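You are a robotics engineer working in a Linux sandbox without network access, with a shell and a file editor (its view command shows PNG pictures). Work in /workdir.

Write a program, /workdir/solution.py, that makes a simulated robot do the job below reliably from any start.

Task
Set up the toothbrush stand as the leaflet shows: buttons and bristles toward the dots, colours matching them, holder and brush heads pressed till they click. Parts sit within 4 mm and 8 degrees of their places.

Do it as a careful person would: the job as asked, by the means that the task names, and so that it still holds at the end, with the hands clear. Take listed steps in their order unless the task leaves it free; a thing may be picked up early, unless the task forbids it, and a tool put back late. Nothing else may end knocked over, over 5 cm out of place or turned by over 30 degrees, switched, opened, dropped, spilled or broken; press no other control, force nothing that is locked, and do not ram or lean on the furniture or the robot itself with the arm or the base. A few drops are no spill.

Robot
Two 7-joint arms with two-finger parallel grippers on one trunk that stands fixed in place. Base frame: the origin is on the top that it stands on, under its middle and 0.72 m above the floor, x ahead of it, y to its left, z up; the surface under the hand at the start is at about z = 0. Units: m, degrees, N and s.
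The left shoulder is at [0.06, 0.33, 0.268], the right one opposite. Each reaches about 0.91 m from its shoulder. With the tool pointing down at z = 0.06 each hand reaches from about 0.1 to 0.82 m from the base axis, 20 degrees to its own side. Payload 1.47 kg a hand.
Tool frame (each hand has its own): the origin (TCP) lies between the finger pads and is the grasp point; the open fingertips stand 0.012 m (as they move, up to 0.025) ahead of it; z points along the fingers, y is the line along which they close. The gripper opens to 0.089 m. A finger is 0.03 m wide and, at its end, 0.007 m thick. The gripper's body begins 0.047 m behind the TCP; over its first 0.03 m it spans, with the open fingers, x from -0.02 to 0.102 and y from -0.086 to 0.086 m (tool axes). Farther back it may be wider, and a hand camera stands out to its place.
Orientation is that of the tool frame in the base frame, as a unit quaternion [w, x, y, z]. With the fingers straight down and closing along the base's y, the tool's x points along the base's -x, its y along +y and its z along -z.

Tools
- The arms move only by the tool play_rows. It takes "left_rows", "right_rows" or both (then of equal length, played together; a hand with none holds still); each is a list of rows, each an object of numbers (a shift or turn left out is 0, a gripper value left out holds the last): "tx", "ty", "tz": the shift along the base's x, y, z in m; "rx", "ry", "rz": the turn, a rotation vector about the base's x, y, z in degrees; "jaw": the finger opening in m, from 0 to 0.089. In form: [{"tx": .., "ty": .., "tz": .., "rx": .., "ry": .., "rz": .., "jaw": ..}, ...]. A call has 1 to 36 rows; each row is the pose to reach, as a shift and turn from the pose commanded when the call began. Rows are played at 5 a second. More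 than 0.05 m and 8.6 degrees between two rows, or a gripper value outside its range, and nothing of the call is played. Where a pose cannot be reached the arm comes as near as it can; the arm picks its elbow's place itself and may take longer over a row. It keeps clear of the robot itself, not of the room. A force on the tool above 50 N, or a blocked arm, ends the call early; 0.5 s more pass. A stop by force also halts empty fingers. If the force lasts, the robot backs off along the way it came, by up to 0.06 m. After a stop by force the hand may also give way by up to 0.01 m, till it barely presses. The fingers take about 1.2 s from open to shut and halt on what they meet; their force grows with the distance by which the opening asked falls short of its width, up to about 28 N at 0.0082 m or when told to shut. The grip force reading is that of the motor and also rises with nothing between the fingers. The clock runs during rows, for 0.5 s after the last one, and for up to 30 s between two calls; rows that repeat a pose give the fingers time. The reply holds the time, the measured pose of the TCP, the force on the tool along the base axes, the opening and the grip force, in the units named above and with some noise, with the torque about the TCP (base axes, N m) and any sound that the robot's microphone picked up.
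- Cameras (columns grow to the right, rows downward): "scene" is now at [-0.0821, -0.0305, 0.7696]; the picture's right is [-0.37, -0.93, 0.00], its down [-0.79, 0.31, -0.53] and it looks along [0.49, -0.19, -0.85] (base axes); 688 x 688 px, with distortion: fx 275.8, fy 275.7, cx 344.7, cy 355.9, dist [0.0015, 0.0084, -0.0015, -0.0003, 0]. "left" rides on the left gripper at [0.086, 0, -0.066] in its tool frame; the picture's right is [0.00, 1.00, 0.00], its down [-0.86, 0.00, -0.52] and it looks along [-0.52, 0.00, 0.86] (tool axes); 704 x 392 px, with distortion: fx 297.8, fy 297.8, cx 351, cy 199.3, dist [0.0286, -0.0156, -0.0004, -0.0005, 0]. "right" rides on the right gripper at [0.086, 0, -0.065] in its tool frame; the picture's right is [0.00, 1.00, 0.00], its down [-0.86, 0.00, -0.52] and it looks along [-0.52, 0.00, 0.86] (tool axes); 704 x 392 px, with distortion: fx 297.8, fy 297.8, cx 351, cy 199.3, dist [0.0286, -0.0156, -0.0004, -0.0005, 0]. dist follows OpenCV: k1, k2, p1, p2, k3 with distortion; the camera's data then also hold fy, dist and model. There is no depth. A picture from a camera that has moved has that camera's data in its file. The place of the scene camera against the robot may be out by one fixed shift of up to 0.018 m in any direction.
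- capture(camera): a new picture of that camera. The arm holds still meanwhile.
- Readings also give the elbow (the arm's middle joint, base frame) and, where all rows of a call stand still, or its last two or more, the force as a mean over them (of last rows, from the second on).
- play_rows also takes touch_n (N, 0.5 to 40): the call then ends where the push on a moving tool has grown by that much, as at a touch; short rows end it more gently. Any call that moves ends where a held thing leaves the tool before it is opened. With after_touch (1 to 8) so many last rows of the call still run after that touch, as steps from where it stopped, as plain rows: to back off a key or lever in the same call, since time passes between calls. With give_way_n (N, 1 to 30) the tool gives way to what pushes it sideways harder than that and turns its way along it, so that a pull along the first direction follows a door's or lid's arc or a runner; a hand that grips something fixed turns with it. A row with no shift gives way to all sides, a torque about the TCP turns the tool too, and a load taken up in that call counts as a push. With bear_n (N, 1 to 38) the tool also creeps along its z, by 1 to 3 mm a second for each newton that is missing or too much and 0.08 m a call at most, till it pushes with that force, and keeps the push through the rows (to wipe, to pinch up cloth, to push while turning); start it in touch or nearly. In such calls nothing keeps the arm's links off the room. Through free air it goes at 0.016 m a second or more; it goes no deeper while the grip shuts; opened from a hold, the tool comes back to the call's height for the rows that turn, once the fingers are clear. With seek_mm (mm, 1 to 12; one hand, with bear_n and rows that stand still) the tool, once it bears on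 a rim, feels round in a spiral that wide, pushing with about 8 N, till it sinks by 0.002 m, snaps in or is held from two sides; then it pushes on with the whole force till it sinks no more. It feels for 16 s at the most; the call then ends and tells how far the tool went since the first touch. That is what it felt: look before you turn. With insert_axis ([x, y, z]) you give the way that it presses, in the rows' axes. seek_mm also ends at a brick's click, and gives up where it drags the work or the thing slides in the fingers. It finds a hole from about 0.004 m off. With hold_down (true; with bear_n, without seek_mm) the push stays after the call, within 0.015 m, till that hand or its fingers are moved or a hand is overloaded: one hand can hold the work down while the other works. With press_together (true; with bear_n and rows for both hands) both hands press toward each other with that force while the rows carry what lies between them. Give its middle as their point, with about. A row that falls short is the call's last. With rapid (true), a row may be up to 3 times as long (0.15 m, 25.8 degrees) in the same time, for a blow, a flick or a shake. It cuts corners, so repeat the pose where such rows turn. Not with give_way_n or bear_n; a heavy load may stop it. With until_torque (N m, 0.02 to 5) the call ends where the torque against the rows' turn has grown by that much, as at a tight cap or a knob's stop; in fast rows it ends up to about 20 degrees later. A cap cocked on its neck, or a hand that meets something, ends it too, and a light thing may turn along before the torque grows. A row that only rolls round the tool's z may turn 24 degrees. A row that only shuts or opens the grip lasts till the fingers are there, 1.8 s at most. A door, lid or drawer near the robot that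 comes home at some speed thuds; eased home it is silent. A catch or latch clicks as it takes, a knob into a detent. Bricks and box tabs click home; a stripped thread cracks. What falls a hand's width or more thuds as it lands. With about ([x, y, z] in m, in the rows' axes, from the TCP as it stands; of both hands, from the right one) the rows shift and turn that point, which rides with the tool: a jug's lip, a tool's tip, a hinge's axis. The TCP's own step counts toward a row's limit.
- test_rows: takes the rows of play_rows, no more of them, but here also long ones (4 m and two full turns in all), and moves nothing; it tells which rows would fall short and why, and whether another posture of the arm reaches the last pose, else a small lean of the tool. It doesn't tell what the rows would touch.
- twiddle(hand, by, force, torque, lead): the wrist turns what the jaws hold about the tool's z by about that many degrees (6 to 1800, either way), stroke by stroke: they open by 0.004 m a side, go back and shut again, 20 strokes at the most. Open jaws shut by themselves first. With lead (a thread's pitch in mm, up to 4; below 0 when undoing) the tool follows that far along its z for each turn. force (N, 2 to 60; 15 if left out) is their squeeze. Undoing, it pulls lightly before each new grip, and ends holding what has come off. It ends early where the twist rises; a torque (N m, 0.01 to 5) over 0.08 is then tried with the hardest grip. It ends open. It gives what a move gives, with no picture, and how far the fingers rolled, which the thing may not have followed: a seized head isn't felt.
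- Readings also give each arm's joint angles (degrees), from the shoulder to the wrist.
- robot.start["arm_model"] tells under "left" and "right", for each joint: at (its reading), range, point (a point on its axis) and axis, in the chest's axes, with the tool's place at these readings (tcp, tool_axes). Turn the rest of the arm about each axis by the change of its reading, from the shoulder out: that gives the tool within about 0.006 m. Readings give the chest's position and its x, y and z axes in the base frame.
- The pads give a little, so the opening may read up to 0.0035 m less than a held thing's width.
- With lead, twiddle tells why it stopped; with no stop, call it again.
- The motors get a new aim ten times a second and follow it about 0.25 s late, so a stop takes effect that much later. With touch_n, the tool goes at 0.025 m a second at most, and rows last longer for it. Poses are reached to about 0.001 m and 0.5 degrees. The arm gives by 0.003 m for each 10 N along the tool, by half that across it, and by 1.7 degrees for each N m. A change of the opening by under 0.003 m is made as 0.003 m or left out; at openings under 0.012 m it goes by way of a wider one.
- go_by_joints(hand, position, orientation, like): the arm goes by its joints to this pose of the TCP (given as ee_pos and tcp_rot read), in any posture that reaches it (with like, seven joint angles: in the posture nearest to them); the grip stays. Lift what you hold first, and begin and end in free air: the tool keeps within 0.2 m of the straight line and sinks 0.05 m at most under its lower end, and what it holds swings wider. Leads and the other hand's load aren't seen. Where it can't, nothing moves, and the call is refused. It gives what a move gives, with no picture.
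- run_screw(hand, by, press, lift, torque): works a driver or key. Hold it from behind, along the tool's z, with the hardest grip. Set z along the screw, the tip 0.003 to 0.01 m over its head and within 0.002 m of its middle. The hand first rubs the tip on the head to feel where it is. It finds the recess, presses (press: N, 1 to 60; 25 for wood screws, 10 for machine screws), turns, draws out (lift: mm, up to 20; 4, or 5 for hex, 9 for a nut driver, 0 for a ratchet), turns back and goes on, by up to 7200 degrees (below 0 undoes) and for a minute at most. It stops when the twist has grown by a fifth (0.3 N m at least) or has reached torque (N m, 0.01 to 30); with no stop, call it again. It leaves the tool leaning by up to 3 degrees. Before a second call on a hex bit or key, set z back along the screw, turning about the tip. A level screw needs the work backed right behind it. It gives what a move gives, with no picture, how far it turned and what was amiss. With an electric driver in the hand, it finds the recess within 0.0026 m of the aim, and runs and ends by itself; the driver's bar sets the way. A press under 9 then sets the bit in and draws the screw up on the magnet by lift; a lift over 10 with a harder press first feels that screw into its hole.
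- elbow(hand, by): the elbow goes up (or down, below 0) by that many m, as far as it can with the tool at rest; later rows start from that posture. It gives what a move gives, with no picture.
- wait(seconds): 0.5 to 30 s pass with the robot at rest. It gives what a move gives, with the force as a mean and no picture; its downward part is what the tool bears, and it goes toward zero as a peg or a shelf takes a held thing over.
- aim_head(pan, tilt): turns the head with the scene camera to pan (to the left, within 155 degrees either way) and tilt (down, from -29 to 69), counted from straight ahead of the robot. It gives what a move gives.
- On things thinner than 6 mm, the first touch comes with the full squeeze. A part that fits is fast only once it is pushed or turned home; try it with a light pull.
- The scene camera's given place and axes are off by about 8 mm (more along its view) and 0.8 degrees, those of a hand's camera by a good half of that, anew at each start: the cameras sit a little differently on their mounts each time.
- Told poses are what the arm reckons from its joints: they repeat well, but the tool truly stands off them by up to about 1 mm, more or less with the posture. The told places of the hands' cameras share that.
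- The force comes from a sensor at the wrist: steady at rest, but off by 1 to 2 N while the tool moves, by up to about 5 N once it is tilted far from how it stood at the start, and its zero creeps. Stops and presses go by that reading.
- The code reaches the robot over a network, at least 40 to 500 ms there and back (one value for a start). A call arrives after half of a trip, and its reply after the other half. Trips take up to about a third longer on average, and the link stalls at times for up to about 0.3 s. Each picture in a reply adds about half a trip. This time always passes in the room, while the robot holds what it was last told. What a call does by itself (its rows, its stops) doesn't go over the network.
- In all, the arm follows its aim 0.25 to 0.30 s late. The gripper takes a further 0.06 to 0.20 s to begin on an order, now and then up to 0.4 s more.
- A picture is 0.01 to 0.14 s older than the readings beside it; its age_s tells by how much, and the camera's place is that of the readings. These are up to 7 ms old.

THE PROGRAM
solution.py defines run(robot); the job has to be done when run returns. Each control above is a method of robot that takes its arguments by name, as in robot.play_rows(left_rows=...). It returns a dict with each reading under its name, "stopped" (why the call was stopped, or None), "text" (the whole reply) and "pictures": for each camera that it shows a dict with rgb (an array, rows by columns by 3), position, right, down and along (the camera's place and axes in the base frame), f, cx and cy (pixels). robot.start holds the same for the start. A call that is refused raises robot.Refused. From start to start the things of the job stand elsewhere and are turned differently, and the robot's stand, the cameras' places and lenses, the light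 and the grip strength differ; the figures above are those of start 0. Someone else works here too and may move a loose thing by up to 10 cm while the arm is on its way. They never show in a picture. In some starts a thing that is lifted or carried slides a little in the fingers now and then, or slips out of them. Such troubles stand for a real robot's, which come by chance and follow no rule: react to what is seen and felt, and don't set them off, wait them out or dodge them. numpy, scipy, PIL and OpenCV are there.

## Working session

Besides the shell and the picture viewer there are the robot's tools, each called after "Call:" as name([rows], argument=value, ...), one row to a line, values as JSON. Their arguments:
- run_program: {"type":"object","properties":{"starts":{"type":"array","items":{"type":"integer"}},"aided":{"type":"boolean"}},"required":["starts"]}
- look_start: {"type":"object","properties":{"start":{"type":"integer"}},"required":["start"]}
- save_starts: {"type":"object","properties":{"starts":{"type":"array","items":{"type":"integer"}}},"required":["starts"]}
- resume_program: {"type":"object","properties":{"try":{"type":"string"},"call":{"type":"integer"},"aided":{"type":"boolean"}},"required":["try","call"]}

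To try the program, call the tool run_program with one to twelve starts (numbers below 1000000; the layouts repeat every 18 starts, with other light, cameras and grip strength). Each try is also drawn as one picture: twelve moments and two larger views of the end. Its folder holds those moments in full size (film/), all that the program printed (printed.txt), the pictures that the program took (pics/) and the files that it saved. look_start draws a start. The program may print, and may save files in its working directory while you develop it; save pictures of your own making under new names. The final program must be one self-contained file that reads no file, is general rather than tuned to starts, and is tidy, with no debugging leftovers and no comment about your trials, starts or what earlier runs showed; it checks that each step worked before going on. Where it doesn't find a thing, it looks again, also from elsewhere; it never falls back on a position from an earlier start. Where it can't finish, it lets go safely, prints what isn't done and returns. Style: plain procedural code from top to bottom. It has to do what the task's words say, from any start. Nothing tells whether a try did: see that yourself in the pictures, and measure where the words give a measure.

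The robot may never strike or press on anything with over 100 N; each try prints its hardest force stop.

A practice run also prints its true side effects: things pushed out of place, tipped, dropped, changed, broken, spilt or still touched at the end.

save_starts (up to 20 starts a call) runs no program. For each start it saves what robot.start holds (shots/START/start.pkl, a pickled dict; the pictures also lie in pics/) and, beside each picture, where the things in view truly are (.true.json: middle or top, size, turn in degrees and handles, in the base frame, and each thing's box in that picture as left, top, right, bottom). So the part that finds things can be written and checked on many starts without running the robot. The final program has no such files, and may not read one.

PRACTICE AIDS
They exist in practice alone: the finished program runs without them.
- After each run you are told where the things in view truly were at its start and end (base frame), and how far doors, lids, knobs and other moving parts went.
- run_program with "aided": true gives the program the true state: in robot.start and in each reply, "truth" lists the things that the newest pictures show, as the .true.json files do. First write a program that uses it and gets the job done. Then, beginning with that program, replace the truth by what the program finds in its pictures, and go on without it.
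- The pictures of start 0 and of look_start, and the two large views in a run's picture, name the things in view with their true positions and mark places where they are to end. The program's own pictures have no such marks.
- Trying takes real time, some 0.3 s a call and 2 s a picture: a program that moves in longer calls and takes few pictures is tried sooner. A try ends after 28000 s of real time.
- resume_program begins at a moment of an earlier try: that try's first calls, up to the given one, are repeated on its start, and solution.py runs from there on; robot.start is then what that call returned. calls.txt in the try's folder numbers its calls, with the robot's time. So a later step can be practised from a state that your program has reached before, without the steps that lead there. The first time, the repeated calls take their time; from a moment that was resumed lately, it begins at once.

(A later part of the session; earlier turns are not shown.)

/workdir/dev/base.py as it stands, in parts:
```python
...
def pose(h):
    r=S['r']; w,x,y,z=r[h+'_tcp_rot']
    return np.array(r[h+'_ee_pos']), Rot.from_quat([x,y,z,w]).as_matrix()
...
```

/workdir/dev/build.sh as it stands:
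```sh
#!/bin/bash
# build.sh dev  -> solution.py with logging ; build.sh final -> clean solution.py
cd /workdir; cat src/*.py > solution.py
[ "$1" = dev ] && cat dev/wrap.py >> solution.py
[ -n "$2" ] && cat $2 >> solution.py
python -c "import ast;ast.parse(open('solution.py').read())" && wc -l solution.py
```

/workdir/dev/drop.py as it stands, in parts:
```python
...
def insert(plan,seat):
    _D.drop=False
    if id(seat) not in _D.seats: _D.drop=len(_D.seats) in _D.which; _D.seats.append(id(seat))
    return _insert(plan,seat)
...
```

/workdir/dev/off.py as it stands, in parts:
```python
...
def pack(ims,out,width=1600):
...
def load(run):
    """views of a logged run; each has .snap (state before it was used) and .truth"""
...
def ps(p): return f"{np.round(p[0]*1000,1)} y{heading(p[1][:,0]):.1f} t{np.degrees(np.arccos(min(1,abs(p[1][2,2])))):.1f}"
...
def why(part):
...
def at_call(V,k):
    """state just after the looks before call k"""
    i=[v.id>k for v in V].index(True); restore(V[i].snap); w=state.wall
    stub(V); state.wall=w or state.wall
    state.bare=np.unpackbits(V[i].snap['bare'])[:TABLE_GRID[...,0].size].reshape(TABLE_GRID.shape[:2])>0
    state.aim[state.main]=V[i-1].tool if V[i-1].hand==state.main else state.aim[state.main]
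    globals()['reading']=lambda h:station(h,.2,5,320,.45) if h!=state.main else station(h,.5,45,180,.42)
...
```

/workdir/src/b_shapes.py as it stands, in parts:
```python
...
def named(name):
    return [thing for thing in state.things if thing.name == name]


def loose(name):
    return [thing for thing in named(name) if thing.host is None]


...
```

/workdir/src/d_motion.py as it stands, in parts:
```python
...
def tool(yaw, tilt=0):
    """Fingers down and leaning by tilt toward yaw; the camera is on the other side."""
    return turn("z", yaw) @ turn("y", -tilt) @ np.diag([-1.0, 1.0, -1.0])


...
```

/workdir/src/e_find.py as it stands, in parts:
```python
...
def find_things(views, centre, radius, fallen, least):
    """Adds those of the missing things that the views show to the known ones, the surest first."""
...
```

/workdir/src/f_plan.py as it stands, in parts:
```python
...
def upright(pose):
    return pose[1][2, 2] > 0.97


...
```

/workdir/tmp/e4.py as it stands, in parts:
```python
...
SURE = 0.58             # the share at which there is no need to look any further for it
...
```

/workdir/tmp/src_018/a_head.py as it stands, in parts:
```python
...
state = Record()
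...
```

```bash
cd /workdir && cat tmp/t36.py && cat dev/off.py && cat dev/sum.sh
```

```text
"""offline: from recorded drop states, let the planner bring the loose parts of the step to their seats"""
import sys,time; sys.path.insert(0,'dev')
from off import *
def solve(seat,label):
    t=time.time(); out=[]; ok=False; moves=0
    for k in range(6):
        parts=loose(seat.name); r=direct_plan(seat,7 if moves==0 else np.inf)
        if r: ok=True; out.append(f'direct {r.hand[0]} {r.cost:.0f}'); r.part.pose=seat_pose(seat); seat.part=r.part; r.part.host=seat.host.part; break
        moves+=1; r=clearing_plan(blockers(parts)) or relay_plan(parts,seat) or moves>1 and clearing_plan(neighbours(parts))
        if r: out.append(f"{r.hand[0]}{'' if r.part in parts else ' '+r.part.name} {r.cost:.0f} w{r.width*1000:.0f} {pol(r.hand,r.pick)[[0,1,3,4]]}>{pol(r.hand,r.place)[[0,1,3,4]]}{'S' if upright(r.goal) else 'L'}"); r.part.pose=r.goal
        elif moves>1: break
    print(label,'OK ' if ok else 'BAD',seat.name,' | '.join(out).replace('  ',' ').replace('[ ','['),f'{time.time()-t:.0f}s',flush=True)
if __name__=='__main__':
  for a in sys.argv[1:]:
    s,k,name=a.split(':'); name=name.replace('_',' '); V=load('018_start'+s); k=int(k); at_call(V,k)
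    if name in('head','holder') and s!='2':
        W=[v for v in V if v.id<=k][-3:]; state.things=[t for t in state.things if t not in loose(name)]
        find_things(W,W[0].tool[0]*[1,1,0],.45,True,SURE)
    for seat in seats_of():
        if seat.name==name and not seat.part and loose(name): solve(seat,a)
"""offline helpers: load src modules in one namespace, build views from recorded runs"""
import sys,glob,pickle,os
os.environ['OMP_NUM_THREADS']='1'
sys.path.insert(0,'/workdir/dev')
from data import shots,alltruth,RUNS
import numpy as np
for f in sorted(glob.glob('/workdir/src/*.py')): exec(compile(open(f).read(),f,'exec'))
if 'state' not in globals(): state=Record()

state.failed=[]
def reset():
    state.things=[]
    state.mount={h:CAMERA for h in('left','right')}; state.tables={h:[] for h in('left','right')}; state.white={h:np.full(3,200,np.float32) for h in('left','right')}
def oldviews(run):
    reset(); S=shots(run); V=[]
    for s in S:
        if s['cam']=='scene': continue
        v=new_view(s['cam'],s['pic'],s['r'][s['cam']+'_ee_pos'],s['r'][s['cam']+'_opening']); v.tag=s['tag']; V.append(v)
    return V,alltruth(S)
def draw(view,items,scale=3,crop=True,pad=25,reach=2):
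    im=cv2.resize(view.rgb[:,:,::-1],None,fx=scale,fy=scale,interpolation=cv2.INTER_CUBIC); allp=[]
    for thing in items:
        for piece,rim,spots,normals in outlines(view,thing,in_the_way(view,thing)):
            m,wt=find_edges(view,piece,spots,normals,reach); allp.append(spots)
            for s,n,d,k in zip(spots,normals,m,wt):
                cv2.circle(im,tuple(np.round((s+.5)*scale-.5).astype(int)),1,(0,255,0) if k>.5 and abs(d)<1 else (0,0,255),-1)
    if crop and allp:
        a=np.vstack(allp); lo=np.maximum(a.min(0)-pad,0)*scale; hi=(a.max(0)+pad)*scale
        im=im[int(lo[1]):int(hi[1]),int(lo[0]):int(hi[0])]
    return np.ascontiguousarray(im[::-1,::-1])
def pack(ims,out,width=1600):
    rows=[];cur=[];w=0
    for i in ims:
        i=i[:,:width]
        if w+i.shape[1]>width and cur: rows.append(cur);cur=[];w=0
        cur.append(i);w+=i.shape[1]+2
    rows.append(cur); H=sum(max(i.shape[0] for i in r)+2 for r in rows); M=np.zeros((H,width,3),np.uint8); y=0
    for r in rows:
        x=0
        for i in r: M[y:y+i.shape[0],x:x+i.shape[1]]=i; x+=i.shape[1]+2
        y+=max(i.shape[0] for i in r)+2
    cv2.imwrite(out,M)
def tpose(t): return np.r_[t['centre'][:2],0.],turn('z',t['yaw'])
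np.set_printoptions(precision=4,suppress=True,linewidth=200)
def fitparams(make,p0,obs,free=None,reaches=(5,3,2,2,1.5),sig=3.0):
    """make(params)-> list of (shape,pose) per obs group"""
    keys=[k for k in p0 if free is None or k in free]; p=dict(p0)
    for reach in reaches:
        J=[];M=[];Wt=[]
        base=make(p); pert=[make({**p,k:p[k]+0.1}) for k in keys]
        for g,views in enumerate(obs):
            shape,pose=base[g]; th=Record(shape=shape,pose=pose)
            for v in views:
                for piece,rim,spots,normals in outlines(v,th,in_the_way(v,th)):
                    m,wt=find_edges(v,piece,spots,normals,reach); i=[q is piece for q in shape].index(True)
                    sup=lambda sh,po:(project(v,put(po,sh[i].points))@normals.T).max(0)
                    s0=sup(shape,pose)
                    J.append(np.array([(sup(*q[g])-s0)/0.1 for q in pert]).T);M.append(m);Wt.append(wt)
        J,M,Wt=np.vstack(J),np.concatenate(M),np.concatenate(Wt)
        st=robust_step(J,M,Wt,np.full(len(keys),sig),np.array([p0[k]-p[k] for k in keys]),reach/2.5)
        for k,s in zip(keys,st): p[k]+=s
    print({k:round(float(p[k]),2) for k in keys},'support',round(float(np.mean(Wt*(abs(M-J@st)<1))),2),'med',round(float(np.median(abs(M-J@st)[Wt>.5])),2))
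    return p
def P(p,k=''): return np.array([p[k+'x']/1000,p[k+'y']/1000,p.get(k+'z',0)/1000]),turn('z',p.get(k+'yaw',0))
def TH(shape,pose): return Record(shape=shape,pose=pose)
def ray(v,px):
    d=np.array([(px[0]-v.cx)/v.fx,(px[1]-v.cy)/v.fy,1]); c=camera_pose(v); return c[0],c[1]@d/np.linalg.norm(d)
def triang(rays):
    A=sum(np.eye(3)-np.outer(d,d) for o,d in rays); b=sum((np.eye(3)-np.outer(d,d))@o for o,d in rays); return np.linalg.solve(A,b)
def hulls(v,things,scale=1):
    im=cv2.resize(v.rgb[:,:,::-1],None,fx=scale,fy=scale)
    for t in things:
        for pc in solids(t.shape):
            P3=put(t.pose,pc.points); loc=put(invert(camera_pose(v)),P3)
            if (loc[:,2]>.02).all(): cv2.polylines(im,[cv2.convexHull((project(v,P3)*scale).astype(np.int32))],True,(0,255,0),1)
            else:
                for q in project(v,P3[loc[:,2]>.02])*scale: cv2.circle(im,(int(q[0]),int(q[1])),1,(0,0,255),-1)
    return np.ascontiguousarray(im[::-1,::-1])

def load(run):
    """views of a logged run; each has .snap (state before it was used) and .truth"""
    d=f'/workdir/runs/{run}'; V=[]; f=open(d+'/views.pkl','rb')
    fs=sorted(glob.glob(d+'/pics/*.png'),key=lambda x:int(os.path.basename(x).split('_')[0])); fs=[x for x in fs if not os.path.basename(x).startswith('000_')]
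    while True:
        try: v,s,t=pickle.load(f)
        except EOFError: break
        v=Record(**v); v.snap=s; v.truth=t; V.append(v)
    assert len(fs)>=len(V),(len(fs),len(V))
    reset(); state.mount=dict(V[-1].snap['mount']); state.white=dict(V[-1].snap['white']); state.main=V[-1].snap['main']
    for v,x in zip(V,fs):
        assert x.endswith(v.hand+'.png'); v.file=x; v.rgb=cv2.imread(x)[:,:,::-1].copy(); mask_fingers(v)
    return V
def restore(s):
    state.things=[Record(**dict(t,shape=SHAPES[t['name']])) for t in s['things']]
    for t in state.things: t.host=None if getattr(t,'host',None) is None else state.things[t.host]; t.tried=[]
    state.mount=dict(s['mount']); state.white=dict(s['white']); state.main=s['main']; state.grip=s['grip']; state.wall=s.get('wall')
    state.held=None if s['held'] is None else state.things[s['held']]
def truths(V):
    T=[]
    for v in V:
        t=v.truth or []
        for x in (t['things'] if isinstance(t,dict) else t):
            if not any(y['name']==x['name'] and np.linalg.norm(np.subtract(y['centre'],x['centre']))<0.005 for y in T): T.append(x)
    return T
def ps(p): return f"{np.round(p[0]*1000,1)} y{heading(p[1][:,0]):.1f} t{np.degrees(np.arccos(min(1,abs(p[1][2,2])))):.1f}"
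def stub(V):
    """planner without a robot"""
    g=globals(); g['reachable']=lambda *a:True; g['use']=lambda h:None
    state.aim={h:station(h,.35,0,180,.4) for h in HANDS}; g['reading']=lambda h:station(h,.2,5,320,.45); state.wall=find_wall(V[:8])
    state.reply={h+'_opening':.05 for h in HANDS}; state.reply.update({h+'_joint angles':[0]*7 for h in HANDS})
    state.bare=np.zeros(TABLE_GRID.shape[:2],bool); state.bare|=colour_map(V[:15],'table',TABLE_GRID)>.7
def seats_of():
    """the leaflet's seats with the parts that stand in them"""
    S=[s for step in leaflet_steps() for s in step]
    for s in S:
        if s.host.part:
            for t in named(s.name):
                if t.host is s.host.part and distance(t.pose[0],seat_pose(s)[0])<.01: s.part=t
    return S
def pol(h,p):
    o=p[0]-SHOULDER[h]; a,_,u=turn('z',90-heading(p[1][:,1]))@p[1][:,2]
    return np.array([np.hypot(*o[:2])*100,heading(o),p[0][2]*100,to_polar(h,p)[2],heading((-u,a))]).round().astype(int)
def pl(r): return r and f"{r.hand} cost{r.cost:.1f} w{r.width*1000:.0f} {'rough' if r.rough else ''} pick{pol(r.hand,r.pick)} place{pol(r.hand,r.place)} goal {ps(r.goal)}"
def why(part):
    print(part.name,ps(part.pose),'in leaflet frame',(put(invert(named('leaflet')[0].pose),part.pose[0])*1000).round())
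    for g in grasps_on(part):
        pose=grasp_pose(part,g,UP); pick=chain(part.pose,pose); bulk=hand_bulk(g.width+PLAY); worst=(1,'',0)
        for t in state.things:
            if t is part or distance(t.pose[0],pick[0])>.45: continue
            P=put(t.pose,SURFACES[t.name]); P=P[P[:,2]>lowest(pick,bulk[0][1])-.0005]
            for lift in np.arange(0,.26,.025): worst=min(worst,(round(clearance(P,shifted(pick,UP*lift),bulk),4),t.name,round(lift,3)))
        print(f"  w{g.width*1000:.0f} yaw{heading(pick[1][:,1])-90:.0f} tilt{pol('left',pick)[4]} self{clearance(SURFACES[part.name], pose, hand_bulk(g.width + 0.004))*1000:.1f}",[round(float(strain(h,pick)),1) for h in HANDS],*worst)
def at_call(V,k):
    """state just after the looks before call k"""
    i=[v.id>k for v in V].index(True); restore(V[i].snap); w=state.wall
    stub(V); state.wall=w or state.wall
    state.bare=np.unpackbits(V[i].snap['bare'])[:TABLE_GRID[...,0].size].reshape(TABLE_GRID.shape[:2])>0
    state.aim[state.main]=V[i-1].tool if V[i-1].hand==state.main else state.aim[state.main]
    globals()['reading']=lambda h:station(h,.2,5,320,.45) if h!=state.main else station(h,.5,45,180,.42)
def who(hand,pose,bulk,skip=None):
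    r=[(round(clearance(put(t.pose,SURFACES[t.name]),pose,bulk)*1000),t.name) for t in state.things if t is not skip]
    r+=[(round(clearance(put(reading(other_hand(hand)),SURFACES['hand']),pose,bulk)*1000),'hand'),(round(arm_room(hand,pose)*1000),'arm')]
    return min(r)
#!/bin/bash
# sum.sh RUN [from] [to] [pattern] [width]: main events
awk -F'[][ ]' "\$2>=${2:-0} && \$2<=${3:-99999}" /workdir/runs/$1/log.txt | grep -E "${4:-PLAN [a-z]|TROUBLE|RECOVER|HEMMED|SETDOWN|LOOKED|INSPECTED|REFUSED|Traceback|Error}" | grep -vE "INSPECTED unseen \[\] missing \[\]" | sed "s/{'stopped in row[^}]*}//; s/stopped in row \([0-9]*\) (\w* hand)/stop\1/; s/  */ /g; s/\[ /[/g; s/{'touch_n': /t{/; s/; the commanded pose is now the measured one//" | cut -c1-${5:-150}
```

```bash
cd /workdir && dev/build.sh dev dev/drop.py && cat > tmp/t37.py <<'E'
import sys; sys.path.insert(0,'dev')
from off import *
V=load('018_start13'); k=729; at_call(V,k)
W=[v for v in V if v.id<=k][-3:]; state.things=[t for t in state.things if t not in loose('head')]
find_things(W,W[0].tool[0]*[1,1,0],.45,True,SURE)
for h in loose('head'): print(ps(h.pose), h.pose[1][:,2])
h=[h for h in loose('head') if not upright(h.pose)][0]
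why(h)
print(ps(named('base')[0].pose))
E
python tmp/t37.py 2>&1 | cut -c1-120 | head -50
```

```text
1867 solution.py
[317.3 -17.8   7.4] y-17.4 t86.0 [-0.2977 -0.9521  0.0698]
head [317.3 -17.8   7.4] y-17.4 t86.0 in leaflet frame [-100. -102.    7.]
  w11 yaw73 tilt2 self0.6 [0.0, 0.9] 0.0 tumbler 0.0
  w11 yaw-107 tilt-2 self0.6 [0.4, 0.0] 0.0 leaflet 0.0
  w11 yaw73 tilt-10 self1.3 [0.0, 1.0] 0.0 tumbler 0.0
  w11 yaw-107 tilt10 self1.3 [0.4, 0.0] 0.0 leaflet 0.0
  w11 yaw73 tilt14 self0.2 [0.0, 0.8] 0.0 tumbler 0.0
  w11 yaw-107 tilt-14 self0.2 [0.5, 0.0] 0.0 leaflet 0.0
  w11 yaw73 tilt-22 self2.0 [inf, 1.0] 0.0 leaflet 0.0
  w11 yaw-107 tilt22 self2.0 [inf, 0.0] 0.0 leaflet 0.0
  w11 yaw73 tilt26 self0.8 [0.0, 0.7] 0.0 base 0.0
  w11 yaw-107 tilt-26 self0.8 [0.6, 0.0] 0.0 head 0.0
  w11 yaw73 tilt-34 self2.0 [inf, inf] 0.0 leaflet 0.0
  w11 yaw-107 tilt34 self2.0 [inf, 0.0] 0.0 leaflet 0.0
  w11 yaw73 tilt38 self1.1 [0.0, 0.6] 0.0 base 0.0
  w11 yaw-107 tilt-38 self1.1 [0.6, 0.0] 0.0 blue ring 0.0
  w11 yaw73 tilt-46 self2.0 [inf, inf] 0.0 leaflet 0.0
  w11 yaw-107 tilt46 self2.0 [inf, inf] 0.0 leaflet 0.0
  w11 yaw73 tilt50 self1.5 [0.0, 1.4] 0.0 base 0.0
  w11 yaw-107 tilt-50 self1.5 [0.7, 0.9] 0.0 blue ring 0.0
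  w11 yaw73 tilt56 self1.6 [0.0, 1.4] 0.0 base 0.0
  w11 yaw-107 tilt-56 self1.6 [0.7, 1.0] 0.0 blue ring 0.0
  w11 yaw73 tilt-58 self2.0 [inf, inf] 0.0 leaflet 0.0
  w11 yaw-107 tilt58 self2.0 [inf, inf] 0.0 leaflet 0.0
  w11 yaw73 tilt62 self1.8 [0.0, 1.0] 0.0 base 0.0
  w11 yaw-107 tilt-62 self1.8 [0.7, 0.6] 0.0 base 0.0
  w11 yaw73 tilt-64 self2.2 [inf, inf] 0.0 leaflet 0.0
  w11 yaw-107 tilt64 self2.2 [inf, inf] 0.0 leaflet 0.0
[ 299.7 -194.4    0.3] y-44.6 t0.3
```

```bash
cd /workdir && cat dev/mos.py | head -30; python - <<'E'
import sys; sys.path.insert(0,'dev')
from off import *
V=load('018_start13'); W=[v for v in V if v.id<=729][-3:]
pack([v.rgb[:,:,::-1] for v in W],'tmp/a.png',1420)
E
```

```text
"""mos.py run:id[:x0,y0,x1,y1] ... raw views side by side -> tmp/a.png"""
import sys; sys.path.insert(0,'/workdir/dev')
from off import *
ims=[]; cache={}; S=float(os.environ.get('S',1))
for a in sys.argv[1:]:
    run,k,*b=a.split(':'); run=run if '_' in run else os.environ.get('R','018')+'_start'+run
    if run not in cache: cache[run]=load(run)
    v=[v for v in cache[run] if v.id==int(k)][0]; b=[int(x) for x in (b[0] if b else os.environ.get('B','120,0,590,392')).split(',')]
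    im=np.ascontiguousarray(cv2.resize(v.rgb[b[1]:b[3],b[0]:b[2],::-1],None,fx=S,fy=S,interpolation=cv2.INTER_CUBIC)[::-1,::-1]); cv2.putText(im,a,(5,20),0,.6,(0,255,255),2); ims.append(im)
pack(ims,'/workdir/tmp/a.png',int(os.environ.get('W',1420)))
```

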